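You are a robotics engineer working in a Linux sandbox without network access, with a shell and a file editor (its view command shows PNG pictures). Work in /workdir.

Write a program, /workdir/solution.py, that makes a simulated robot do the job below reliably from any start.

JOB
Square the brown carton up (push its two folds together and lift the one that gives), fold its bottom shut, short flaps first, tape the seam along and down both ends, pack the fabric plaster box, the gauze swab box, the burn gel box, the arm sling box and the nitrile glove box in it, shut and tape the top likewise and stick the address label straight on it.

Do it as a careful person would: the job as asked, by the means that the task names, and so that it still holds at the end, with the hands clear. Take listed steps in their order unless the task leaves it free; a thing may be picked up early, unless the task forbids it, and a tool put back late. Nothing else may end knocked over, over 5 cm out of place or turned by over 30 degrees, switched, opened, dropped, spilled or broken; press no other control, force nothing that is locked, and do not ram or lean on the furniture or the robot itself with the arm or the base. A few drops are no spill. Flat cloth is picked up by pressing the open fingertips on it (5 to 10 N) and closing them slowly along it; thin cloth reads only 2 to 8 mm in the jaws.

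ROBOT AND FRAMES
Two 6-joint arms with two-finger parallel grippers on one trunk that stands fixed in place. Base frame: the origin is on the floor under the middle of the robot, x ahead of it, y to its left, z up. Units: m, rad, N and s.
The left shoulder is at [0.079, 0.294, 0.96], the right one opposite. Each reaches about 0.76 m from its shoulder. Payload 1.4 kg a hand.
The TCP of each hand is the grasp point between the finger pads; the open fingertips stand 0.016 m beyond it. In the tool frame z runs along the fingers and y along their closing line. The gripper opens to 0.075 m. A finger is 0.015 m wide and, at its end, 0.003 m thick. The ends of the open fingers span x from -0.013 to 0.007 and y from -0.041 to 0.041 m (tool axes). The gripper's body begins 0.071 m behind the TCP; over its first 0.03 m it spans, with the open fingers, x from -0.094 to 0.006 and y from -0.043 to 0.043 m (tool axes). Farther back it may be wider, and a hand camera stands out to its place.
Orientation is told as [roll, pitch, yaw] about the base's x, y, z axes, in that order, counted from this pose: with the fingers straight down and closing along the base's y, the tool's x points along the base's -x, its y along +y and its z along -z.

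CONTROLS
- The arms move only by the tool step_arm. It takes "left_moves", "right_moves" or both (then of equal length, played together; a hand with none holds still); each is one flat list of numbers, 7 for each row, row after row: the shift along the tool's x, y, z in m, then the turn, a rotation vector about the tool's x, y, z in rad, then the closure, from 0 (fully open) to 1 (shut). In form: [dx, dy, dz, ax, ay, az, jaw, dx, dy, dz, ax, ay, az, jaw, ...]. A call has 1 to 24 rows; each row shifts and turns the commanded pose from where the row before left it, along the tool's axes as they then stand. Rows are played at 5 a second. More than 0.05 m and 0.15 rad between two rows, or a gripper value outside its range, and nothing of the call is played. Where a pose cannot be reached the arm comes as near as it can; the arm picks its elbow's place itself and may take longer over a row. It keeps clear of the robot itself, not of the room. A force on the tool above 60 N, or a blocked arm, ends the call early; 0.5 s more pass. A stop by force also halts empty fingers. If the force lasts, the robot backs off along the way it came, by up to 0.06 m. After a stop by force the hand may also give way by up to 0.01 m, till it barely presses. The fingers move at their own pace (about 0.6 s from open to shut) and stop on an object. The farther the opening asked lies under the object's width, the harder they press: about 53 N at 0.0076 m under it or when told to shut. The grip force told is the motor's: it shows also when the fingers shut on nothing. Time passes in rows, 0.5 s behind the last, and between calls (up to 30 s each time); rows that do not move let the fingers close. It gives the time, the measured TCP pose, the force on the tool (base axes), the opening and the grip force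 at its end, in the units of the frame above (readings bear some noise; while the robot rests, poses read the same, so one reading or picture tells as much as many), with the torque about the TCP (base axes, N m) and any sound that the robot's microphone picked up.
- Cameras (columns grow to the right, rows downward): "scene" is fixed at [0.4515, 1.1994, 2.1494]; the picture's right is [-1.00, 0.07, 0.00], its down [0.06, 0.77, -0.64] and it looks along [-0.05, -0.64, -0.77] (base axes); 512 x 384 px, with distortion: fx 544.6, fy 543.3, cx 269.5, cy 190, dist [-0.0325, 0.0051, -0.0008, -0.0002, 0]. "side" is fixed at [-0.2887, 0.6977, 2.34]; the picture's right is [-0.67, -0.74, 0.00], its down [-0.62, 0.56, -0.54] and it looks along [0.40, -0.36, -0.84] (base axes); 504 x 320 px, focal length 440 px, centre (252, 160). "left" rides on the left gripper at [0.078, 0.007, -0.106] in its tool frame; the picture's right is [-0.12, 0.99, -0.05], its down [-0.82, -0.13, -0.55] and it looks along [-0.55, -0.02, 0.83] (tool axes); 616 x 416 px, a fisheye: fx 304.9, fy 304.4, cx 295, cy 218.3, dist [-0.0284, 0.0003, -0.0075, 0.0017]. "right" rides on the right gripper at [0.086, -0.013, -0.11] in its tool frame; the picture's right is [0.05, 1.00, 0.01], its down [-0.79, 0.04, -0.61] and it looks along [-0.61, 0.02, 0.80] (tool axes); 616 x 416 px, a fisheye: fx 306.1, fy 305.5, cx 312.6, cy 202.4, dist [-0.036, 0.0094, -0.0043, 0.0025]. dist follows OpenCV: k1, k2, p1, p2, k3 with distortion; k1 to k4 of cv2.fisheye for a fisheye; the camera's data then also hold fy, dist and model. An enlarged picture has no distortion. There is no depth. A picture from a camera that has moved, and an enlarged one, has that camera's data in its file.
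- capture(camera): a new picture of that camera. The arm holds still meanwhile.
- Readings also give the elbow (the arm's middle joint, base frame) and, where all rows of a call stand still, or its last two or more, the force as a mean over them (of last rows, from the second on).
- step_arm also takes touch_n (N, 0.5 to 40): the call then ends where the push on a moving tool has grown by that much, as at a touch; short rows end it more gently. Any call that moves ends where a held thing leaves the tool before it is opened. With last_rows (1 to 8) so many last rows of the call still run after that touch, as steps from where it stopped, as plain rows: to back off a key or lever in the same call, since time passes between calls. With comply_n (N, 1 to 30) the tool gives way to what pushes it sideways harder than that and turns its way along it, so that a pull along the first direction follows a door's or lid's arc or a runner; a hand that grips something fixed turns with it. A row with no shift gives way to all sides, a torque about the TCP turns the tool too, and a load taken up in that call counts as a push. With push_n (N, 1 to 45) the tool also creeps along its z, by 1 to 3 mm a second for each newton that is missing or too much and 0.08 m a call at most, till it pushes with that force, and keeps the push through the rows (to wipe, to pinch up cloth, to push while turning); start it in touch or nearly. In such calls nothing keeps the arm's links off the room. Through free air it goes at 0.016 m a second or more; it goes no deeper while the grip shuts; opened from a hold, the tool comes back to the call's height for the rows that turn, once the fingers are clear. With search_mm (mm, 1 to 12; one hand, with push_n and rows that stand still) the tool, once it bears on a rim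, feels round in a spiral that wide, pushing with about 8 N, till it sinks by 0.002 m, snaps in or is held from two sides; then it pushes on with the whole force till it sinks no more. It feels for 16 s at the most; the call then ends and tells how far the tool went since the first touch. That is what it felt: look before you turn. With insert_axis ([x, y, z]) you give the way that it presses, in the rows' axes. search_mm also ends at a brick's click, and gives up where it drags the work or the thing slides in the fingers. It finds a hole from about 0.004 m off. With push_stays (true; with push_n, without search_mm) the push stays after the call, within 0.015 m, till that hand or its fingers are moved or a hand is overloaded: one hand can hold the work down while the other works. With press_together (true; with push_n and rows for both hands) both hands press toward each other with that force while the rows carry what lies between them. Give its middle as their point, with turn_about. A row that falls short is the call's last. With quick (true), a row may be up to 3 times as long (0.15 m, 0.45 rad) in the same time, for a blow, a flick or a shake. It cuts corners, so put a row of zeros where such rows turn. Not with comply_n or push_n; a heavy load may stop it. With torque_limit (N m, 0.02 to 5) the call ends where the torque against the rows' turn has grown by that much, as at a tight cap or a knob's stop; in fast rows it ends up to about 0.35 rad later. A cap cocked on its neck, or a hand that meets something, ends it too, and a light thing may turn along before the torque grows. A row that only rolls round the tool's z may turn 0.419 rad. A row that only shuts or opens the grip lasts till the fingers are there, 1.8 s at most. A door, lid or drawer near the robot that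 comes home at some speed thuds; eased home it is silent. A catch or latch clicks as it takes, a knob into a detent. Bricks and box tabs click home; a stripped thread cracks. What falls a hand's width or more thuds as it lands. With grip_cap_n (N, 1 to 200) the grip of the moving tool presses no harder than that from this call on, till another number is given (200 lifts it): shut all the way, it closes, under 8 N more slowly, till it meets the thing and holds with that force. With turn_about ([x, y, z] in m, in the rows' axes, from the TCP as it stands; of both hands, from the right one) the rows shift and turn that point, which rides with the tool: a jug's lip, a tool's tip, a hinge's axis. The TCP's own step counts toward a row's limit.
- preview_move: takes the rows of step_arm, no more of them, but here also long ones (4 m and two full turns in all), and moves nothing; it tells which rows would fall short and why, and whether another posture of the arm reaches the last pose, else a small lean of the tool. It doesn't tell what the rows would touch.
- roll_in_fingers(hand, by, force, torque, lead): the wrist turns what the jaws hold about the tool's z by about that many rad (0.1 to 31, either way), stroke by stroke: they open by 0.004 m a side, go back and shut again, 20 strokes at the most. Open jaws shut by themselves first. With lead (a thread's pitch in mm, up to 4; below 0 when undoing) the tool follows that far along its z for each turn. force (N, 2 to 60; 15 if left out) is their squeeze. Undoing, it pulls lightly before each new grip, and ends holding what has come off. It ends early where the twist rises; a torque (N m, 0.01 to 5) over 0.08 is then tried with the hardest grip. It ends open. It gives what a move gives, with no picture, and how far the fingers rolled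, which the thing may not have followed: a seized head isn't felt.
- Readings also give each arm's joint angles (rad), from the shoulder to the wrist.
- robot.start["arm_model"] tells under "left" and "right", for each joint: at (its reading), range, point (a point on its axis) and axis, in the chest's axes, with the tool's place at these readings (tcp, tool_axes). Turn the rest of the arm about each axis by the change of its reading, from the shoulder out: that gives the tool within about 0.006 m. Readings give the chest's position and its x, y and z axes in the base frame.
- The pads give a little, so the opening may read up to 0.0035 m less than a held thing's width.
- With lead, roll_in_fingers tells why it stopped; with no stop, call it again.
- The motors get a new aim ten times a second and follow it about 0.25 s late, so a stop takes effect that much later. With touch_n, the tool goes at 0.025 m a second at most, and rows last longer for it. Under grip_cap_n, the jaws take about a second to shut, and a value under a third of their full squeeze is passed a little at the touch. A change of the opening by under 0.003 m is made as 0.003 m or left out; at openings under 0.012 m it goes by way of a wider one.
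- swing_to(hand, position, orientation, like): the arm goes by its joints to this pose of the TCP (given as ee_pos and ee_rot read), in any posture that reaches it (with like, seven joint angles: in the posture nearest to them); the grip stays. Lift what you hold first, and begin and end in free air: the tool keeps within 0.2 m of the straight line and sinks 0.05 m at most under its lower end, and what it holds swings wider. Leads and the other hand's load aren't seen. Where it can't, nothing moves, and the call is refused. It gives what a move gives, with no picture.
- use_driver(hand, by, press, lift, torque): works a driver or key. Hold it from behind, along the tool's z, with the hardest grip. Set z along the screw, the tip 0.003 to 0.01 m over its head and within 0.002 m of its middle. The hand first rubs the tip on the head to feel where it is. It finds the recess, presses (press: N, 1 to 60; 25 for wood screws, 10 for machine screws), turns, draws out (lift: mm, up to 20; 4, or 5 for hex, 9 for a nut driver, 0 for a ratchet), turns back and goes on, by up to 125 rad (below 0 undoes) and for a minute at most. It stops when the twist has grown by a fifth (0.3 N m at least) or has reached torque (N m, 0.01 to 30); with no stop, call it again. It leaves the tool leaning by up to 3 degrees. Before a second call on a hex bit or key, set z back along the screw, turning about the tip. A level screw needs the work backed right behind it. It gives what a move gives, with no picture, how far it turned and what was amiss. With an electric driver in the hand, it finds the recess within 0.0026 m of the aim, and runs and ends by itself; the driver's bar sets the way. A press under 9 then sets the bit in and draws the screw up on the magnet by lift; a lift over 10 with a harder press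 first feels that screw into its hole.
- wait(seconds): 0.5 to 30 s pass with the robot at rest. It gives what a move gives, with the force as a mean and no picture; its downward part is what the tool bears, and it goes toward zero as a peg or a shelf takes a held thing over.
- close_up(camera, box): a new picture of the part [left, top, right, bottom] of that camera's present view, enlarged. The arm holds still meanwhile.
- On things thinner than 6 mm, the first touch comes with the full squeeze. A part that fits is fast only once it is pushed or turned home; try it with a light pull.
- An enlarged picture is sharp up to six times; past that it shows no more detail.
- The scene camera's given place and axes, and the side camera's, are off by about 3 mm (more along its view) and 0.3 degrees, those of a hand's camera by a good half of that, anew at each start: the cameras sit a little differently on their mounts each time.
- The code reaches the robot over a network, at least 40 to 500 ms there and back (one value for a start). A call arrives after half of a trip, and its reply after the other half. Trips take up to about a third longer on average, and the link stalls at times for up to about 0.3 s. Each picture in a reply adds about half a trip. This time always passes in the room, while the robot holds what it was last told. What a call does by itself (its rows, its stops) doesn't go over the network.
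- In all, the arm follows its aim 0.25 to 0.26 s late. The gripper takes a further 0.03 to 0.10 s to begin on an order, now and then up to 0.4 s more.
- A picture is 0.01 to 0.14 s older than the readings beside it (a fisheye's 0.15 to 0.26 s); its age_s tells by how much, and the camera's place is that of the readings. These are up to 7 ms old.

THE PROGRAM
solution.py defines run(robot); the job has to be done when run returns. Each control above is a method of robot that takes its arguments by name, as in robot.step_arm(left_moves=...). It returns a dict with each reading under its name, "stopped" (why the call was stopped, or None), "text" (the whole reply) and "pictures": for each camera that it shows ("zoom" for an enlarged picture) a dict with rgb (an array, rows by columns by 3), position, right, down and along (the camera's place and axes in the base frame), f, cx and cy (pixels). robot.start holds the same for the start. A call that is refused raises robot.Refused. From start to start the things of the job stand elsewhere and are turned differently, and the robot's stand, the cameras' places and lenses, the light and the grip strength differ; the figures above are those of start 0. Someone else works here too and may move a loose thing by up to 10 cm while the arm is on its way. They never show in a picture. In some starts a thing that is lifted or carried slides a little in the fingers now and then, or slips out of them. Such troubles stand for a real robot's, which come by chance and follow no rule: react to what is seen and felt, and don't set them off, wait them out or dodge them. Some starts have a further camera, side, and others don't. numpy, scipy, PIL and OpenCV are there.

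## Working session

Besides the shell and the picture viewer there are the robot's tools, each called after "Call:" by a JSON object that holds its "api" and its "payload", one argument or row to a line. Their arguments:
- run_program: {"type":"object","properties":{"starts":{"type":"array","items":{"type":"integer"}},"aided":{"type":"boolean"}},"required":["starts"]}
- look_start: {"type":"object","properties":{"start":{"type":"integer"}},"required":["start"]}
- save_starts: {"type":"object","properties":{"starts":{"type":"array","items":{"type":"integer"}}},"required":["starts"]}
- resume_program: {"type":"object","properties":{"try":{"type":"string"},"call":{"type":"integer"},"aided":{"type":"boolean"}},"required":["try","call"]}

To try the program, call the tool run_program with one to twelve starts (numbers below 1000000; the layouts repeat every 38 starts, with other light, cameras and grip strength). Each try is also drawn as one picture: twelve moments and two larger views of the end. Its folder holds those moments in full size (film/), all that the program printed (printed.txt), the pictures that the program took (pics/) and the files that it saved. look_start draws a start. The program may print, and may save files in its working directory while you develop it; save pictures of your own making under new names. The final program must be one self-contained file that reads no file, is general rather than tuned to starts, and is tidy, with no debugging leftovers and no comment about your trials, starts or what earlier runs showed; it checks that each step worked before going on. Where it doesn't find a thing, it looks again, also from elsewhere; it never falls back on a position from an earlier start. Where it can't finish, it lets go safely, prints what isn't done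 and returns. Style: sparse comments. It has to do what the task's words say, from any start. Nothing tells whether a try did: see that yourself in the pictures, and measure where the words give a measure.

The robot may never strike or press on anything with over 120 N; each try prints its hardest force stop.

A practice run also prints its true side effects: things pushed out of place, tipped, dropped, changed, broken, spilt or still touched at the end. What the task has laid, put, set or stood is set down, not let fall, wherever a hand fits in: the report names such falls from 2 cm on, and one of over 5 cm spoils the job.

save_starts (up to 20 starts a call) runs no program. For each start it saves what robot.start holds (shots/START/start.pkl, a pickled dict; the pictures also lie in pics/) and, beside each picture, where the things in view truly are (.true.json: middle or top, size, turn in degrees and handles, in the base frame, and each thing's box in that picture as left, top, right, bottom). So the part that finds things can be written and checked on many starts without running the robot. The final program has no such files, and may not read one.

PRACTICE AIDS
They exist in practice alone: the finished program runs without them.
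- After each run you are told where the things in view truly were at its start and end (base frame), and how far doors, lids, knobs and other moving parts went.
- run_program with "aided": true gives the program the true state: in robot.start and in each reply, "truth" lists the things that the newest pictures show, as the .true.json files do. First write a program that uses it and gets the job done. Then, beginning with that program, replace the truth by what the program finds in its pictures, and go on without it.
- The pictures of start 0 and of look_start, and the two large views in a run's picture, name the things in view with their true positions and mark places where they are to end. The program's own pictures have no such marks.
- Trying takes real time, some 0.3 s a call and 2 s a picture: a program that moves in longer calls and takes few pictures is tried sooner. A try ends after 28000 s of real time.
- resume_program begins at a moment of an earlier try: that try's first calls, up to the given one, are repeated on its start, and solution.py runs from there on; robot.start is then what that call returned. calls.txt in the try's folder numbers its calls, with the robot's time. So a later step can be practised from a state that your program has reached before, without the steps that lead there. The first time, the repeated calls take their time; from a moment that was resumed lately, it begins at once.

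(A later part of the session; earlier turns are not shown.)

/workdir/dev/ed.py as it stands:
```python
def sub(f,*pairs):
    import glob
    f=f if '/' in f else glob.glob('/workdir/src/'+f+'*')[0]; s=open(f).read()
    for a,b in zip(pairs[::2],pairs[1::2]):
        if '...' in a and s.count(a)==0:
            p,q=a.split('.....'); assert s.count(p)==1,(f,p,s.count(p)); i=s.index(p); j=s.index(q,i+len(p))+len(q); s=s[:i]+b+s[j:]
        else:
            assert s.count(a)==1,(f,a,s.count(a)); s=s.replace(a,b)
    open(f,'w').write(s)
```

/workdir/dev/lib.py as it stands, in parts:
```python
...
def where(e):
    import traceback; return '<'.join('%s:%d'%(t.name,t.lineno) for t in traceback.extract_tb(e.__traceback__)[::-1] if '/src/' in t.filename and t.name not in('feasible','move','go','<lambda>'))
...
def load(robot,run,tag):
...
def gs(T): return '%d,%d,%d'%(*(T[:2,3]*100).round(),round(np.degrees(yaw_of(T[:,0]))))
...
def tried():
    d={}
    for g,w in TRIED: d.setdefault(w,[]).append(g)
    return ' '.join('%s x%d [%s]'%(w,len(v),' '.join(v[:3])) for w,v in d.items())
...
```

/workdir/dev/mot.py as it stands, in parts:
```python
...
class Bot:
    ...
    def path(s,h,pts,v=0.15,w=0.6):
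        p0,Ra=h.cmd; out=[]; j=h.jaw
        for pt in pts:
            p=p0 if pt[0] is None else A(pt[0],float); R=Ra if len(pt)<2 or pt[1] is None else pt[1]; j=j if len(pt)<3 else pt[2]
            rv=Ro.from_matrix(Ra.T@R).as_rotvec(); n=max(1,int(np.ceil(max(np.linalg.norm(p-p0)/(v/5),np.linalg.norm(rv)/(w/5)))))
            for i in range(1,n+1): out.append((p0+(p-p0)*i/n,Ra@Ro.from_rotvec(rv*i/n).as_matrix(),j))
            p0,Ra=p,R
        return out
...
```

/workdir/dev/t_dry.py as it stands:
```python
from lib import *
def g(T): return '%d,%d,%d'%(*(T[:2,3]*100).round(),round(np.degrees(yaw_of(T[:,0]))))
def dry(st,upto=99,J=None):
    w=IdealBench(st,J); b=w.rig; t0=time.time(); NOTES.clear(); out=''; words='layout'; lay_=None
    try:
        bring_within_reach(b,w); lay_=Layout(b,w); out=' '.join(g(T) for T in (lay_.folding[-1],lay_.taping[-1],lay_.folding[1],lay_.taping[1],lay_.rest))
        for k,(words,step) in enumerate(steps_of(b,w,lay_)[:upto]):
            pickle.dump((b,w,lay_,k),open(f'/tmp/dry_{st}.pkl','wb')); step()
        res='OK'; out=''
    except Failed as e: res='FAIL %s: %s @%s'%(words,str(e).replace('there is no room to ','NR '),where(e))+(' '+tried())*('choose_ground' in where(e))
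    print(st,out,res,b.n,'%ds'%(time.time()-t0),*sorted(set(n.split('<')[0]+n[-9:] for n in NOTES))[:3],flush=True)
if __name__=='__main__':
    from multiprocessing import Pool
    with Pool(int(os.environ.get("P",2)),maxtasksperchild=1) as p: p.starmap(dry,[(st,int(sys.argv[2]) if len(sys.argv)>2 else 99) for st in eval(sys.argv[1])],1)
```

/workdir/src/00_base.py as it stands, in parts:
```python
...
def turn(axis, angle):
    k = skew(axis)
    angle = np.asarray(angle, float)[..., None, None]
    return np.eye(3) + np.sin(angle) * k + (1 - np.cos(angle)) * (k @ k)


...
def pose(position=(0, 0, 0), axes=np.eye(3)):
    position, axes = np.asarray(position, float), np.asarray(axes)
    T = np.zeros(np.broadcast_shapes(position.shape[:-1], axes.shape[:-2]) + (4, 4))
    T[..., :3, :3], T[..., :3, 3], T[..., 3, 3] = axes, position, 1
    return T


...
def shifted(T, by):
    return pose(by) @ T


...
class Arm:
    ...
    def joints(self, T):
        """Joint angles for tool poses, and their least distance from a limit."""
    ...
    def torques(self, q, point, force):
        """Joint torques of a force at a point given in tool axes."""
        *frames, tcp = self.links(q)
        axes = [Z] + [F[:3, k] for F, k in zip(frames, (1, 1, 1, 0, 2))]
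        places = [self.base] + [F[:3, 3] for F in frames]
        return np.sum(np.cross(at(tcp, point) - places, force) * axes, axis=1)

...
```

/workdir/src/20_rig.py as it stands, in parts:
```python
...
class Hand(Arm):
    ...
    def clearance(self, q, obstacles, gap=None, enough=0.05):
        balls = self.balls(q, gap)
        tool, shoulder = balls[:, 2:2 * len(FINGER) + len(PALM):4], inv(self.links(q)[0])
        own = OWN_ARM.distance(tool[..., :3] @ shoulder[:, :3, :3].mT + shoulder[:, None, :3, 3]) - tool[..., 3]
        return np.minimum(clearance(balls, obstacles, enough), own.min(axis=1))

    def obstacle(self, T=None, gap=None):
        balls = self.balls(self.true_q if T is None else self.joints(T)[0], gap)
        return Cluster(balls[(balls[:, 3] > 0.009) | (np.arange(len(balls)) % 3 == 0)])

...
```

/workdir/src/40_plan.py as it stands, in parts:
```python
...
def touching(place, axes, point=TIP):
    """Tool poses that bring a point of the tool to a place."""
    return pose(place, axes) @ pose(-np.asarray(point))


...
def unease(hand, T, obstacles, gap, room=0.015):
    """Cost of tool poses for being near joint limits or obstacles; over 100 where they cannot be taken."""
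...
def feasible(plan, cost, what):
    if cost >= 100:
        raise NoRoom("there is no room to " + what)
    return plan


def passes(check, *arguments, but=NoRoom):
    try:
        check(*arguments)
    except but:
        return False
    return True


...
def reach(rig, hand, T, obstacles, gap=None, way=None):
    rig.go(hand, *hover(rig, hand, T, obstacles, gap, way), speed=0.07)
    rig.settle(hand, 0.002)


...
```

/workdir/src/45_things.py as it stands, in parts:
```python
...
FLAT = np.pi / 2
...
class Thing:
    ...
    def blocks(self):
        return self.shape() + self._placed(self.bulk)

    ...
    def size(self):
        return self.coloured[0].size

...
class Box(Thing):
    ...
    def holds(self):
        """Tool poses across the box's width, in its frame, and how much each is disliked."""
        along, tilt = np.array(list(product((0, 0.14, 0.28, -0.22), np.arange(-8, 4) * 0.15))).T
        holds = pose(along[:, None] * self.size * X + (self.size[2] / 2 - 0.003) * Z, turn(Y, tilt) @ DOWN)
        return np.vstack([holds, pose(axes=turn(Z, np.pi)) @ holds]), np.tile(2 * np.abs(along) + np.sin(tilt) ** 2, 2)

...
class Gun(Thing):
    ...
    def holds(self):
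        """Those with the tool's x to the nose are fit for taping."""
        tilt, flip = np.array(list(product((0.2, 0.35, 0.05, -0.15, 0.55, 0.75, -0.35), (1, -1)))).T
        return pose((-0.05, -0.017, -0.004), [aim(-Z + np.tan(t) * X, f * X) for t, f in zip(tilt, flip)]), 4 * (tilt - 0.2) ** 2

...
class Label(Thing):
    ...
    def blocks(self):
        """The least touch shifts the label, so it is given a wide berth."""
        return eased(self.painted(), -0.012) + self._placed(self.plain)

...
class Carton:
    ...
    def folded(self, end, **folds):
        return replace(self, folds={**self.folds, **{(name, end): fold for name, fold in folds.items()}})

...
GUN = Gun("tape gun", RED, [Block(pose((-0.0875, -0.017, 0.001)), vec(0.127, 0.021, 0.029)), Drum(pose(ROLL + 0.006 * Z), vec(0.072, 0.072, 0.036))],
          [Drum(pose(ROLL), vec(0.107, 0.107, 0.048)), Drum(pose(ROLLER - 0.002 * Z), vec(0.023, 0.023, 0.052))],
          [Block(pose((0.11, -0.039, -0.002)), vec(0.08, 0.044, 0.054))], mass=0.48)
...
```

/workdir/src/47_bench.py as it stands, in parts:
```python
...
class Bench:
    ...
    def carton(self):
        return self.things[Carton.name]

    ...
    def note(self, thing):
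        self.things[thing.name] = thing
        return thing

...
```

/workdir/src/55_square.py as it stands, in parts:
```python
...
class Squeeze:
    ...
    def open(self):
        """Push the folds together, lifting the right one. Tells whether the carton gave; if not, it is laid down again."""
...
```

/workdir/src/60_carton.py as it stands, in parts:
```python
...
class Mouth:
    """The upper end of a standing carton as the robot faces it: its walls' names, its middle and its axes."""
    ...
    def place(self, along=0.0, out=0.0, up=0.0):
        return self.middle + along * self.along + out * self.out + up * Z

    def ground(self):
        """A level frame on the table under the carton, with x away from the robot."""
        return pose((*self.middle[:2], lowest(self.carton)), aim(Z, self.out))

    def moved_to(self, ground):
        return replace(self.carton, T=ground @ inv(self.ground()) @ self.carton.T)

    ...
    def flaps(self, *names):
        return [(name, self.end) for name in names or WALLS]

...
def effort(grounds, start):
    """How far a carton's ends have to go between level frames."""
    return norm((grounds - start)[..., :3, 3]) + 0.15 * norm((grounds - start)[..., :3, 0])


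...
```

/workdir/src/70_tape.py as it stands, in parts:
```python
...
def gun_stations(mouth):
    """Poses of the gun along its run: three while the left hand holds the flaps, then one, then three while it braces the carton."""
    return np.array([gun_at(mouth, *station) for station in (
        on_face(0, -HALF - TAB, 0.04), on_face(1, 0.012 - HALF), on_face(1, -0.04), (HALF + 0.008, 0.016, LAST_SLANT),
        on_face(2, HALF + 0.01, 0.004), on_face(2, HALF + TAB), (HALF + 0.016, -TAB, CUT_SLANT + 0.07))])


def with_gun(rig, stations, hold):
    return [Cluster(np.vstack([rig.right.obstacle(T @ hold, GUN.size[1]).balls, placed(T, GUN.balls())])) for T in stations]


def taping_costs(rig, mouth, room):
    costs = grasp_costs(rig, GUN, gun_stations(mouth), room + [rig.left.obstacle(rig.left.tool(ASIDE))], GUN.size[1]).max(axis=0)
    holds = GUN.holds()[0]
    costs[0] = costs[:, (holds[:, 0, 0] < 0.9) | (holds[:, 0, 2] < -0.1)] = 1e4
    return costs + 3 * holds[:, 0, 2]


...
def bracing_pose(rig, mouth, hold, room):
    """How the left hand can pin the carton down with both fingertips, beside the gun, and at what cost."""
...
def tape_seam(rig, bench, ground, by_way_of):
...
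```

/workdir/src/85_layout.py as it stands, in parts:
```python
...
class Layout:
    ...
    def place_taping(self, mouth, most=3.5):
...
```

View /workdir/runs/152_start415/s_448_scene.png

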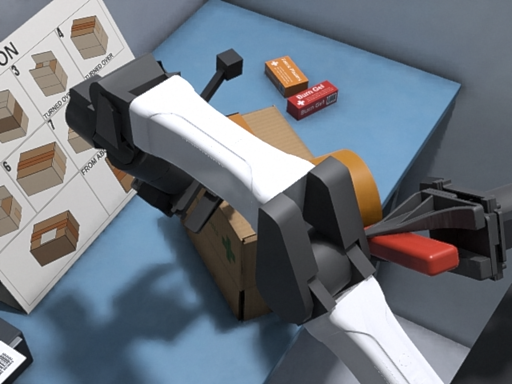

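```bash
cd /workdir && cat src/10_space.py && sed -n 1,400p src/00_base.py | grep -n "class Arm" -A75
```

```text
# ---------------------------------------------------------------- clearance

@dataclass
class Block:
    """A box-shaped obstacle; a contact that is meant is allowed for by slack."""
    T: np.ndarray
    size: np.ndarray
    slack: float = 0.0

    def distance(self, points):
        d = np.abs((points - self.T[:3, 3]) @ self.T[:3, :3]) - np.asarray(self.size) / 2
        return norm(np.maximum(d, 0)) + np.minimum(d.max(axis=-1), 0) + self.slack

    @property
    def corners(self):
        return at(self.T, np.array(list(product((-0.5, 0.5), repeat=3))) * self.size)

    def edges(self):
        """Points on the edges, each with the edge's direction."""
        points = np.array(list(product(np.linspace(-0.42, 0.42, 7), (-0.5, 0.5), (-0.5, 0.5))))
        return np.vstack([np.c_[at(self.T, np.roll(points, k, axis=1) * self.size), np.tile(self.T[:3, k], (len(points), 1))]
                          for k in range(3) if self.size[k] > 0.005])

    def hides(self, eye, points):
        half = np.maximum(np.asarray(self.size) / 2 - self.slack - 0.0004, 0)
        start, way = (eye - self.T[:3, 3]) @ self.T[:3, :3], (points - eye) @ self.T[:3, :3] + 1e-12
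        middle, reach = -start / way, half / np.abs(way)
        return (middle - reach).max(axis=-1).clip(0) < (middle + reach).min(axis=-1).clip(None, 1)


class Drum(Block):
    """A cylinder about the z axis."""

    def distance(self, points):
        own = (points - self.T[:3, 3]) @ self.T[:3, :3]
        d = np.stack([norm(own[..., :2]), np.abs(own[..., 2])], axis=-1) - self.size[1:] / 2
        return norm(np.maximum(d, 0)) + np.minimum(d.max(axis=-1), 0) + self.slack

    def edges(self):
        axes = turn(Z, np.linspace(0, 2 * np.pi, int(8 + 300 * self.size[0]), endpoint=False))
        return np.vstack([np.c_[at(self.T, (axes @ X + end * Z) * self.size / 2), axes @ Y @ self.T[:3, :3].T] for end in (-1, 1)])

    def hides(self, eye, points):
        back = points[..., None, :] + np.geomspace(0.002, 0.16, 14)[:, None] * unit(eye - points)[..., None, :]
        return self.distance(back).min(axis=-1) < -0.0004


@dataclass
class Cluster:
    """An obstacle made of balls, each as x, y, z and radius."""
    balls: np.ndarray

    def distance(self, points):
        parts = np.array_split(points.reshape(-1, 3), points.size // 3000 + 1)
        return np.hstack([(cdist(part, self.balls[:, :3]) - self.balls[:, 3]).min(axis=1) for part in parts]).reshape(points.shape[:-1])

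    def hides(self, eye, points):
        rays, balls = points.reshape(-1, 3) - eye, self.balls[:, :3] - eye
        along = np.float32(unit(rays)) @ np.float32(balls).T
        grazing = np.sqrt(np.maximum(norm(balls) ** 2 - (self.balls[:, 3] + 0.005) ** 2, 0.03 ** 2))
        met = (along > np.float32(grazing)) & (along < np.float32(norm(rays))[:, None])
        return met.any(axis=1).reshape(points.shape[:-1])


def string(start, end, radius, count):
    return np.linspace(vec(*start, radius), vec(*end, radius), count)


def placed(T, balls):
    centres = balls[:, :3] @ T[..., :3, :3].mT + T[..., None, :3, 3]
    return np.concatenate([centres, np.broadcast_to(balls[:, 3:], centres.shape[:-1] + (1,))], axis=-1)


# z, thickness and the x of the back edge
SECTIONS = ((0.0145, 0.003, -0.008), (0.009, 0.004, -0.014), (0.003, 0.005, -0.019), (-0.004, 0.007, -0.025),
            (-0.012, 0.011, -0.032), (-0.022, 0.015, -0.039), (-0.033, 0.019, -0.05), (-0.046, 0.023, -0.072),
            (-0.06, 0.026, -0.098))
FINGER = np.vstack([string((back + t / 2, t / 2, z), (0.007 - t / 2, t / 2, z), t / 2, 4) for z, t, back in SECTIONS])
PALM = np.vstack([string((-0.088, y, -0.083), (-0.005, y, -0.083), 0.015, 5) for y in (-0.033, 0, 0.033)]
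                 + [string((-0.044, 0, -0.11), (-0.044, 0, -0.18), 0.036, 3),
                    string((0.005, 0, -0.128), (0.065, 0, -0.122), 0.011, 8), [(0.087, 0, -0.118, 0.026)]])
LIMBS = (string((0, 0, 0.09), (0, 0, UPPER), 0.05, 4),
         np.vstack([string((-0.057, -0.028, 0.018), (-0.057, 0.028, 0.018), 0.058, 2),
                    np.linspace((-0.06, 0, 0.09, 0.041), (-0.06, 0, 0.246, 0.051), 5)]),
         np.vstack([string((-0.04, 0, WRIST), (-0.075, 0, WRIST), 0.036, 2), [(-0.055, 0, 0.03, 0.036)]]))
OWN_ARM = Cluster(string((0, 0, 0), (0, 0, UPPER), 0.05, 7))


def tool_balls(gap):
    finger = FINGER + (0, gap / 2, 0, 0)
    return np.vstack([finger, finger * (1, -1, 1, 1), PALM])


def clearance(balls, obstacles, enough=0.05):
    """Least distance between each set of balls and the obstacles."""
    least = np.full(len(balls), enough)
    leaders = np.arange(balls.shape[1]) // 6 * 6
    reach = np.maximum.reduceat(norm(balls[..., :3] - balls[:, leaders, :3]) + balls[..., 3], leaders[::6], axis=1)
    for obstacle in obstacles:
        near = obstacle.distance(balls[:, ::6, :3]) - reach < least[:, None]
        if near.any():
            sets, which = np.nonzero(near[:, leaders // 6])
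            np.minimum.at(least, sets, obstacle.distance(balls[sets, which, :3]) - balls[sets, which, 3])
    return least


def eased(blocks, slack):
    return [replace(block, slack=block.slack + slack) for block in blocks]
190:class Arm:
191-    """Kinematics of one arm; all methods take stacks of poses or joint angles."""
192-
193-    def __init__(self, base):
194-        self.base = base
195-
196-    def links(self, q):
197-        """Frames at shoulder, elbow, first and second wrist joint, the roll joint and the TCP."""
198-        q = np.moveaxis(np.asarray(q, float), -1, 0)
199-        shoulder = pose(self.base, turn(Z, q[0])) @ pose((0.02, 0, 0), turn(Y, q[1]))
200-        elbow = shoulder @ pose((0, 0, UPPER), turn(Y, q[2]))
201-        pitch = elbow @ pose((-0.06, 0, 0.245), turn(Y, q[3]))
202-        swing = pitch @ pose((0, 0, WRIST), turn(X, q[4]))
203-        roll = swing @ pose(axes=turn(Z, q[5]))
204-        return shoulder, elbow, pitch, swing, roll, roll @ pose(WRIST_TO_TCP)
205-
206-    def tool(self, q):
207-        return self.links(q)[-1]
208-
209-    def joints(self, T):
210-        """Joint angles for tool poses, and their least distance from a limit."""
211-        w = T[..., :3, 3] - T[..., :3, :3] @ WRIST_TO_TCP - self.base
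212-        q1 = np.arctan2(w[..., 1], w[..., 0])
213-        M = turn(Z, -q1) @ T[..., :3, :3]
214-        pitch = wrap(np.arctan2(M[..., 0, 2], M[..., 2, 2]) - 2.4) + 2.4
215-        x = norm(w[..., :2]) - 0.02 - WRIST * np.sin(pitch)
216-        z = w[..., 2] - WRIST * np.cos(pitch)
217-        reach = np.hypot(x, z)
218-        bend = np.arccos(np.clip((reach ** 2 - UPPER ** 2 - FORE ** 2) / (2 * UPPER * FORE), -1, 1))
219-        q2 = np.arctan2(x, z) - np.arctan2(FORE * np.sin(bend), UPPER + FORE * np.cos(bend))
220-        q3 = bend + FORE_BEND
221-        q = np.stack([q1, q2, q3, pitch - q2 - q3, np.arcsin(np.clip(-M[..., 1, 2], -1, 1)),
222-                      np.arctan2(M[..., 1, 0], M[..., 1, 1])], axis=-1)
223-        return q, np.minimum(np.minimum(q - LOW, HIGH - q).min(axis=-1), (UPPER + FORE - reach) * 10)
224-
225-    def torques(self, q, point, force):
226-        """Joint torques of a force at a point given in tool axes."""
227-        *frames, tcp = self.links(q)
228-        axes = [Z] + [F[:3, k] for F, k in zip(frames, (1, 1, 1, 0, 2))]
229-        places = [self.base] + [F[:3, 3] for F in frames]
230-        return np.sum(np.cross(at(tcp, point) - places, force) * axes, axis=1)
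231-
232-    def own_weight(self, q):
233-        """Rough joint torques of the arm's own weight."""
234-        _, elbow, pitch, _, _, tcp = self.links(q)
235-        masses = ((1.2, elbow[:3, 3], 2), (1.37, pitch[:3, 3], 3), (0.5, at(pitch, (-0.05, 0, 0.11)), 4),
236-                  (0.55, at(tcp, (-0.044, 0, -0.09)), 6))
237-        return sum(self.torques(q, at(inv(tcp), place), -9.81 * mass * Z) * (np.arange(6) < joints)
238-                   for mass, place, joints in masses)
```

```bash
cd /workdir && grep -n "class IdealBench" -A45 dev/lib.py | cut -c1-260; ls shots | tr '\n' ' '; sed -n 443,448p runs/152_start415/true.txt | cut -c1-900; cat dev/py
```

```text
195:class IdealBench(Bench):
196-    def __init__(s,st,jitter=None):
197-        d=pickle.load(open('/workdir/dev/benches.pkl','rb'))[st]; r=Fake(); r.start=pickle.load(open(f'/workdir/shots/{st}/start.pkl','rb')); s.rig=Rig(r); s.rig.robot=None
198-        J=np.eye(4) if jitter is None else jitter
199-        s.homes={}; s.lost=set(); s.things={}; s.zones={}; s.packed={}; s.table=d['table']; s.set_table(replace(TABLE,T=J@d['top']))
200-        for t in [Carton(np.eye(4),rad(2)),LEAFLET,FEEDER,GUN,*BOXES]:
201-            T,size=d['things'][t.name]; t=replace(t,T=J@T)
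202-            s.note(replace(t,coloured=[Block(pose(),size)]) if isinstance(t,Box) else t)
203-        for h in s.rig.hands: s.rig.swing(h,h.park)
204-    def peek(s,t): return []
205-    def glance(s,t,*a,**k): return None if t.name==FEEDER.name and any(h.thing for h in s.rig.hands) else t
206-    def seek(s,t,*a,spread=None): return s.note(t)
207-    def review(s): pass
208-    def gauge(s,fl): return [s.carton.folds.get(f,0) for f in fl]
209-def gs(T): return '%d,%d,%d'%(*(T[:2,3]*100).round(),round(np.degrees(yaw_of(T[:,0]))))
210-_choose=choose_ground; TRIED=[]
211-def choose_ground(bench,balls,room,liking,check,what):
212-    TRIED.clear()
213-    def chk(g):
214-        try: return check(g)
215-        except NoRoom as e: TRIED.append((gs(g),where(e).split('<')[0])); raise
216-    return _choose(bench,balls,room,liking,chk,what)
217-def tried():
218-    d={}
219-    for g,w in TRIED: d.setdefault(w,[]).append(g)
220-    return ' '.join('%s x%d [%s]'%(w,len(v),' '.join(v[:3])) for w,v in d.items())
221-def plan_view(w,title='',zones=True,extra=()):
222-    im=np.full((250,420,3),255,np.uint8); f=lambda P:np.c_[190-P[:,1]*270,255-P[:,0]*270].astype(np.int32)
223-    def blk(b,col):
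224-        if isinstance(b,Cluster): [cv2.circle(im,tuple(map(int,f(p[None])[0])),int(p[3]*270),col,1) for p in b.balls[::3]]
225-        else: cv2.polylines(im,[cv2.convexHull(f(b.edges()[:,:3] if isinstance(b,Drum) else b.corners))],True,col,1)
226-    for z in sum(w.zones.values(),[])*zones: blk(z,(200,230,200))
227-    for b in (w.top,TRUNK[0]): blk(b,(0,0,0))
228-    for t in w.things.values():
229-        for b in t.blocks(): blk(b,(255,0,0) if isinstance(t,Box) else (0,0,255) if isinstance(t,Gun) else (60,110,160))
230-        if isinstance(t,Box): cv2.putText(im,t.name[0],tuple(map(int,f(t.T[None,:3,3])[0]+(-4,4))),0,.4,(0,0,0))
231-    for b in extra: blk(b,(255,0,255))
232-    for h in w.rig.hands: cv2.circle(im,tuple(map(int,f(h.base[None])[0])),5,(0,0,0),-1); cv2.circle(im,tuple(map(int,f(h.base[None])[0])),int(.6*270),(200,200,200),1)
233-    cv2.putText(im,str(title),(2,14),0,.5,(0,0,0)); return im
234-def explain():
235-    _bw=globals()['best_way']
236-    def bw(h,st,gap,*a,**k):
237-        way,c=_bw(h,st,gap,*a,**k)
238-        if c>100:
239-            bad=[i for i,T in enumerate(way) if unease(h,T[None],st[i][1],gap)[0]>100]; print(callers(),round(c),'stations',bad,'of',len(st),[len(s[0]) for s in st] if not way else '','nobs',len(st[0][1]))
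240-            if bad: why(h,[way[i] for i in bad[-2:]],[st[i][1] for i in bad[-2:]],gap)
0 1 10 102 108 11 111 12 13 14 15 16 17 18 19 2 20 21 22 23 24 25 26 27 28 29 3 30 31 32 33 34 35 36 37 4 48 5 52 6 61 64 7 70 73 8 86 9 90 99 657 clasp:114 sh=87 bb=90 fb=90 lb=90 rb=90 mid [509 -13 927] yaw 25 tilt 0 |l[131 -10 -85][131 -10 -85] F[1.2 0.1 -0.4] |r[-136 8 -67][-136 8 -67] F[-0. 0.4 0.8]
658 withdraw:187 sh=87 bb=90 fb=90 lb=90 rb=90 mid [509 -13 927] yaw 25 tilt 0 |l[143 -10 -82][143 -10 -82] F[0.6 0.2 0.1]
659 withdraw:187 sh=87 bb=90 fb=90 lb=90 rb=90 mid [509 -13 927] yaw 25 tilt 0 |r[-144 11 -71][-144 11 -71] F[0.1 0.5 0.7]
661 travel:149 sh=87 bb=90 fb=90 lb=90 rb=90 mid [510 -13 927] yaw 25 tilt 0 |r[-238 -508 76][-238 -508 76] F[-0.9 -0.2 -1.7]
681 travel:149 sh=87 bb=90 fb=90 lb=90 rb=90 mid [510 -13 927] yaw 25 tilt 0 |l[144 3 -79][144 3 -79] F[0.6 -0.1 0.2]
682 reach:181 sh=87 bb=90 fb=90 lb=90 rb=90 mid [510 -13 927] yaw 25 tilt 0 |l[130 6 -78][130 6 -78] F[-0.4 0.1 -0.1]
#!/bin/sh
```

Call:
{"api": "save_starts", "payload": {
  "starts": [415]
}}

```text
shots/415: start.pkl, pics/000_scene.true.json, pics/000_right.true.json, pics/000_left.true.json, pics/000_side.true.json
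```

```bash
cd /workdir && time dev/py t_dry.py '[35]' 8; cat > dev/t1.py <<'E'
from lib import *
b,w,lay,k=pickle.load(open('/tmp/dry_35.pkl','rb')); rig=b
print(k,gs(Mouth(w.carton).ground()))
m0=Mouth(w.carton); m0=Mouth(m0.folded(FLAT,FLAT,FLAT))
for g in ((0.514,0.029,60),(0.51,0.03,65),(0.51,0.03,55),(0.52,-0.01,55),(0.50,0.0,55),(0.47,-0.05,55)):
    mouth=Mouth(m0.moved_to(pose((g[0],g[1],w.table),turn(Z,rad(g[2])))))
    room=w.room(Carton,GUN)
    costs=taping_costs(rig,mouth,room)[1]; hold=GUN.holds()[0][costs.argmin()]
    spots = np.array(list(product((0, 0.03, 0.055, 0.075), (0.03, 0.04, 0.05))))
    axes = (turn(Z, np.arange(40) * np.pi / 20)[:, None] @ DOWN @ turn(Y, rad(vec(-39, -30, -20, 0, 20, 30, 38)))).reshape(-1, 3, 3)
    T = np.vstack([touching(mouth.place(*spot, 0.002), axes) for spot in spots])
    left, stations, out = rig.left, gun_stations(mouth)[4:], np.repeat(spots[:, 1], len(axes))
    cost = unease(left, T, room + TRUNK + with_gun(rig, stations, hold) + mouth.carton.blocks(*mouth.flaps()), STRADDLE, 0.025)
    cost += 20 * (out - 0.03) + 100 * (out + STRADDLE / 2 * np.abs(T[:, :3, 1] @ mouth.out) > 0.072)
    ok=cost<100
    q0=left.joints(T[ok])[0]
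    q = q0 + left.torques(left.joints(T[cost.argmin()])[0], TIP, -PIN * Z) / STIFFNESS
    raised = [rig.right.obstacle(shifted(station, 0.045 * Z) @ hold, GUN.size[1]) for station in stations]
    cl=left.clearance(q,raised,STRADDLE,0.1); cl0=left.clearance(q0,raised,STRADDLE,0.1)
    tot=cost[ok]+5*(1-np.minimum(cl,.04)/0.04)**2
    print(g,'tapingcost %.1f'%costs.min(),ok.sum())
    idx=np.nonzero(ok)[0]
    for i in list(np.argsort(tot)[:3])+list(np.argsort(-cl)[:3]):
        j=idx[i]; print('   ',spots[j//len(axes)],(j%len(axes))//7*9,(-39,-30,-20,0,20,30,38)[j%7],'cost %.1f tot %.1f clear %.0f unloaded %.0f'%(cost[j],tot[i],cl[i]*1e3,cl0[i]*1e3),q0[i].round(2))
E
dev/py t1.py
```

```text
35  OK 336 38s limit r take:61 J4 -0.03
7 52,0,55
(0.514, 0.029, 60) tapingcost 1.1 30
    [0.055 0.03 ] 81 30 cost 3.0 tot 3.7 clear 25 unloaded 38 [-0.19  0.74  1.15  1.23  0.52 -1.61]
    [0.075 0.04 ] 81 20 cost 3.6 tot 3.9 clear 31 unloaded 38 [-0.21  0.66  1.19  1.27  0.35 -1.63]
    [0.075 0.03 ] 81 30 cost 3.9 tot 3.9 clear 35 unloaded 44 [-0.18  0.65  1.29  1.19  0.52 -1.59]
    [0.075 0.04 ] 90 30 cost 4.1 tot 4.1 clear 45 unloaded 49 [-0.16  0.56  1.44  1.05  0.52 -1.75]
    [0.075 0.03 ] 81 38 cost 4.3 tot 4.3 clear 38 unloaded 50 [-0.14  0.68  1.33  1.15  0.66 -1.54]
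    [0.055 0.04 ] 90 30 cost 4.1 tot 4.1 clear 37 unloaded 45 [-0.17  0.63  1.33  1.08  0.51 -1.77]
(0.51, 0.03, 65) tapingcost 9999.0 101
    [0.   0.03] 297 -39 cost 1.2 tot 1.7 clear 27 unloaded 50 [-0.39  0.61  1.25  0.73  0.42  0.59]
    [0.   0.04] 297 -39 cost 1.9 tot 2.0 clear 33 unloaded 55 [-0.37  0.62  1.24  0.75  0.44  0.61]
    [0.   0.03] 306 -39 cost 1.0 tot 2.1 clear 21 unloaded 43 [-0.41  0.57  1.33  0.64  0.33  0.43]
    [0.075 0.04 ] 99 30 cost 5.1 tot 5.1 clear 71 unloaded 79 [-0.18  0.42  1.66  0.87  0.49 -1.96]
    [0.055 0.04 ] 99 30 cost 5.4 tot 5.4 clear 63 unloaded 81 [-0.2   0.49  1.56  0.9   0.49 -1.97]
    [0.075 0.04 ] 90 30 cost 4.2 tot 4.2 clear 63 unloaded 86 [-0.17  0.52  1.51  1.02  0.52 -1.77]
(0.51, 0.03, 55) tapingcost 0.4 2
    [0.075 0.04 ] 90 30 cost 4.4 tot 5.1 clear 25 unloaded 27 [-0.15  0.57  1.43  1.06  0.52 -1.74]
    [0.055 0.05 ] 99 20 cost 5.6 tot 7.6 clear 15 unloaded 17 [-0.21  0.58  1.32  1.1   0.32 -1.96]
    [0.075 0.04 ] 90 30 cost 4.4 tot 5.1 clear 25 unloaded 27 [-0.15  0.57  1.43  1.06  0.52 -1.74]
    [0.055 0.05 ] 99 20 cost 5.6 tot 7.6 clear 15 unloaded 17 [-0.21  0.58  1.32  1.1   0.32 -1.96]
(0.52, -0.01, 55) tapingcost 0.5 16
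    [0.075 0.04 ] 90 30 cost 4.5 tot 4.7 clear 33 unloaded 38 [-0.23  0.62  1.34  1.04  0.51 -1.84]
    [0.075 0.04 ] 81 30 cost 4.1 tot 4.8 clear 25 unloaded 36 [-0.23  0.75  1.13  1.22  0.52 -1.65]
    [0.055 0.04 ] 90 30 cost 4.6 tot 5.2 clear 26 unloaded 32 [-0.25  0.7   1.21  1.08  0.51 -1.86]
    [0.075 0.04 ] 90 30 cost 4.5 tot 4.7 clear 33 unloaded 38 [-0.23  0.62  1.34  1.04  0.51 -1.84]
    [0.075 0.05 ] 81 30 cost 4.7 tot 5.2 clear 27 unloaded 39 [-0.21  0.77  1.09  1.25  0.52 -1.63]
    [0.055 0.04 ] 90 30 cost 4.6 tot 5.2 clear 26 unloaded 32 [-0.25  0.7   1.21  1.08  0.51 -1.86]
(0.5, 0.0, 55) tapingcost 0.4 18
    [0.075 0.04 ] 81 30 cost 4.1 tot 4.1 clear 35 unloaded 41 [-0.21  0.65  1.3   1.16  0.52 -1.64]
    [0.075 0.04 ] 81 20 cost 3.9 tot 4.5 clear 26 unloaded 31 [-0.27  0.65  1.22  1.24  0.35 -1.69]
    [0.075 0.04 ] 90 30 cost 4.5 tot 4.5 clear 38 unloaded 41 [-0.22  0.54  1.48  1.    0.51 -1.83]
    [0.075 0.04 ] 90 30 cost 4.5 tot 4.5 clear 38 unloaded 41 [-0.22  0.54  1.48  1.    0.51 -1.83]
    [0.075 0.05 ] 81 30 cost 4.6 tot 4.7 clear 36 unloaded 44 [-0.19  0.67  1.26  1.19  0.52 -1.61]
    [0.075 0.04 ] 81 30 cost 4.1 tot 4.1 clear 35 unloaded 41 [-0.21  0.65  1.3   1.16  0.52 -1.64]
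(0.47, -0.05, 55) tapingcost 0.4 82
    [0.055 0.03 ] 72 30 cost 2.9 tot 3.0 clear 32 unloaded 51 [-0.37  0.75  1.12  1.23  0.52 -1.64]
    [0.   0.03] 297 -39 cost 1.1 tot 3.2 clear 14 unloaded 26 [-0.58  0.63  1.23  0.67  0.32  0.42]
    [0.055 0.03 ] 81 30 cost 3.3 tot 3.3 clear 46 unloaded 61 [-0.38  0.63  1.33  1.05  0.51 -1.83]
    [0.075 0.04 ] 90 30 cost 5.7 tot 5.7 clear 63 unloaded 71 [-0.36  0.46  1.6   0.88  0.49 -1.98]
    [0.075 0.05 ] 81 30 cost 4.7 tot 4.7 clear 61 unloaded 74 [-0.32  0.58  1.41  1.05  0.52 -1.76]
    [0.075 0.04 ] 81 30 cost 4.2 tot 4.2 clear 58 unloaded 70 [-0.35  0.57  1.43  1.03  0.51 -1.79]
real	0m39.307s
user	0m38.627s
sys	0m0.209s
```

```bash
cd /workdir && cat > /tmp/e.py <<'E'
import sys; sys.path.insert(0,'/workdir/dev')
from ed import sub
sub('70','def bracing_pose(rig, mouth, hold, room):','def bracing_pose(rig, mouth, hold, room, berth=0.04):',
'''    tight = 1 - left.clearance(.....cost.min()


def check_taping(rig, mouth, room, most):
''','''    clear = left.clearance(feasible(q, cost.min(), "hold the carton"), raised, STRADDLE, berth)
    T, cost = T[cost < 100], cost[cost < 100] + 3125 * (berth - clear) ** 2
    return Aim(T[cost.argmin()], None, -PIN * np.interp(clear[cost.argmin()], (-0.004, 0.012), (0.65, 1)) * Z), cost.min()


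def check_taping(rig, mouth, room, most=100):
    mouth = Mouth(mouth.folded(FLAT, FLAT, FLAT))
''',
'''    goal, _ = bracing_pose(rig, Mouth(bench.carton), rig.right.hold, bench.room(Carton))
    reach(rig, rig.left, shifted(goal.T, 0.008 * Z), bench.room() + [rig.right.obstacle()], STRADDLE)
''','''    """Where the robot balks at bringing its arms so near each other, the left one gives the right a wider berth."""
    for berth in (0.04, 0.08, 0.2):
        goal, _ = bracing_pose(rig, Mouth(bench.carton), rig.right.hold, bench.room(Carton), berth)
        if passes(reach, rig, rig.left, shifted(goal.T, 0.008 * Z), bench.room() + [rig.right.obstacle()], STRADDLE, but=Balked):
            break
''',
'''        if not (passes(check_taping, rig, Mouth(mouth.folded(FLAT, FLAT, FLAT)), bench.room(Carton, GUN), 100)
                or passes(draw_again, rig, bench, ground)):
''','''        check = partial(check_taping, rig, room=bench.room(Carton, GUN))
        if not (passes(check, mouth) or passes(draw_again, rig, bench, ground)
                or passes(slide, rig, bench, lambda grounds: 400 * effort(grounds, ground), (), partial(check, most=8))):
''')
sub('85','self.taping[end] = self.place_taping(Mouth(mouth.folded(FLAT, FLAT, FLAT)))','self.taping[end] = self.place_taping(Mouth(mouth.folded(FLAT, FLAT, FLAT)))')
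E
python3 /tmp/e.py; grep -n "def squared" -B1 -A6 src/45_things.py; cat src/50_handling.py | sed -n 150,230p
```

```text
175-
176:    def squared(self, within):
177-        """Forced square within an angle, about its middle."""
178-        other = replace(self, shear=np.clip(self.shear, FLAT - within, FLAT + within))
179-        return replace(other, T=shifted(self.T, np.mean(self.folds_at() - other.folds_at(), axis=0)))
180-
181-    def sealed(self, end):
182-        return replace(self.folded(end, **dict.fromkeys(WALLS, FLAT)), taped=self.taped | {end})
        costs = grasp_costs(rig, thing, thing.T, bench.room(thing, other))
        hand, hold = least(costs)
        needed = rig.hands[hand].obstacle(thing.T @ thing.holds()[0][hold], OPEN_WIDTH)
        if costs.min() < 100 and passes(relay, rig, bench, other, (0, bench.kept_free(other) + [low_part(needed, bench)])):
            return
    draw_nearer(rig, bench, thing)


def low_part(cluster, bench):
    return Cluster(cluster.balls[cluster.balls[:, 2] - cluster.balls[:, 3] < bench.table + 0.065] + (0, 0, 0, 0.008))


def put_aside(rig, bench, thing, then, briefly=False):
    """Get a thing out of the way and fit for the next grasp, if need be by passing it to the other hand."""
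    first = grasp_costs(rig, thing, thing.T, bench.room(thing)).min(axis=1, keepdims=True)
    if first.min() > 100:
        free_up(rig, bench, thing)
    else:
        relay(rig, bench, thing, (then, bench.kept_free(thing)), *briefly * [(then, [])], (1e4 * (first < 100), []))


def fetch(rig, bench, thing, then):
    """Take a thing with a grasp that costs little afterwards, laying it down in between if need be. Returns the grasp."""
    for limit in (HANDY, 100, 100, 100, 100):
        thing = bench.things[thing.name]
        total = grasp_costs(rig, thing, thing.T, bench.room(thing)) + then
        if total.min() < min(limit + then.min(), 100):
            take(rig, bench, thing, least(total))
            return least(total)
        put_aside(rig, bench, thing, then, True)
    raise Failed("the %s cannot be taken as needed" % thing.name)


def bring(rig, bench, thing, places, costs):
    """Bring a thing to one of the places, whose costs are given by place, hand and hold."""
    hand, hold = fetch(rig, bench, thing, feasible(costs.min(axis=0), costs.min(), "lay down the " + thing.name))
    lay(rig, bench, rig.hands[hand], places[costs[:, hand, hold].argmin()])


def put_back(rig, bench, hand, then=0):
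    """Lay what a hand holds where it came from or, if that will not do, on the nearest free place."""
    thing, room = hand.thing, bench.room() + bench.kept_free(hand.thing)
    first = np.full((2, len(thing.holds()[0])), 1e4)
    first[rig.hands.index(hand), norm((thing.holds()[0] - hand.hold).reshape(-1, 16)).argmin()] = 0
    if lies_in(thing, room[1:]) or np.min(grasp_costs(rig, thing, thing.T, bench.room()) + first) > 100:
        place, _, cost = find_place(rig, bench, thing, first, then, room)
        if cost < 100:
            return lay(rig, bench, hand, place)
    return lay(rig, bench, hand, thing.T)


def stand_clear(rig, bench):
    passes(make_way, rig, rig.right, bench.room())
    for hand in rig.hands:
        make_way(rig, hand, bench.room())


def let_go(rig, bench):
    """Take both hands off the work and park them. Only the label, which would stick anywhere, stays in hand."""
    def loosen(hand):
        if hand.emptied:
            bench.note(replace(hand.thing, T=shifted(hand.thing.T, (hand.T - hand.thing.T)[:3, 3] * (1, 1, 0))))
            bench.lost.add(hand.thing.name)
            hand.carry()
        if not hand.thing and hand.busy:
            rig.grip(hand, min(hand.gap + 0.03, OPEN_WIDTH))
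        withdraw(rig, hand, bench.room() + [rig.other(hand).obstacle()], way=Z if hand.thing else 0.3 * Z - hand.T[:3, 2])

    def park(hand):
        if isinstance(hand.thing, (Box, Gun)):
            bench.see_held(hand)
            put_back(rig, bench, hand)
        make_way(rig, hand, bench.room())

    passes(rig.move, {hand: [hand.T] for hand in rig.hands}, 0.04, but=Failed)
    for _ in range(3):
        hands = sorted(rig.hands, key=lambda hand: hand.thing is not None)
        if all([passes(step, hand, but=Failed) for step, hand in product((loosen, park), hands)]):
            return
```

```bash
cd /workdir && cat > dev/t2.py <<'E'
from lib import *
for st in eval(sys.argv[1]):
    b,w,lay,k=pickle.load(open(f'/tmp/dry_{st}.pkl','rb')); rig=b
    m0=Mouth(w.carton); m0=Mouth(m0.folded(FLAT,FLAT,FLAT))
    w.note(m0.moved_to(lay.folding[BOTTOM])); t0=time.time()
    try: tape_seam(rig,w,lay.taping[BOTTOM],lay.folding[BOTTOM]); print(st,'ok',gs(lay.taping[BOTTOM]),gs(Mouth(w.carton).ground()),round(time.time()-t0))
    except Failed as e: print(st,'FAIL',e,where(e),tried(),round(time.time()-t0))
E
dev/py t_dry.py '[35,0,8,21]' 8; dev/py t2.py '[35,0,8,21]'
```

```text
0  OK 265 24s
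35  OK 336 37s limit r take:61 J4 -0.03
8  OK 307 25s
21  OK 245 36s
35 ok 52,0,55 52,0,55 8
0 ok 44,0,60 44,0,60 6
8 ok 49,-1,60 49,-1,60 6
21 ok 36,-17,45 35,-16,30 3
```

```bash
cd /workdir
dev/sol; cat solution.py | head -20; df -h /workdir | tail -1
```

```text
import ok
import os,sys
for k in ("OMP_NUM_THREADS","OPENBLAS_NUM_THREADS"): os.environ[k]="1"
sys.path.insert(0,"/workdir/dev")
from main import *
def run(robot): main(robot,)
/dev/vda        252G   24G   58G  30% /
```

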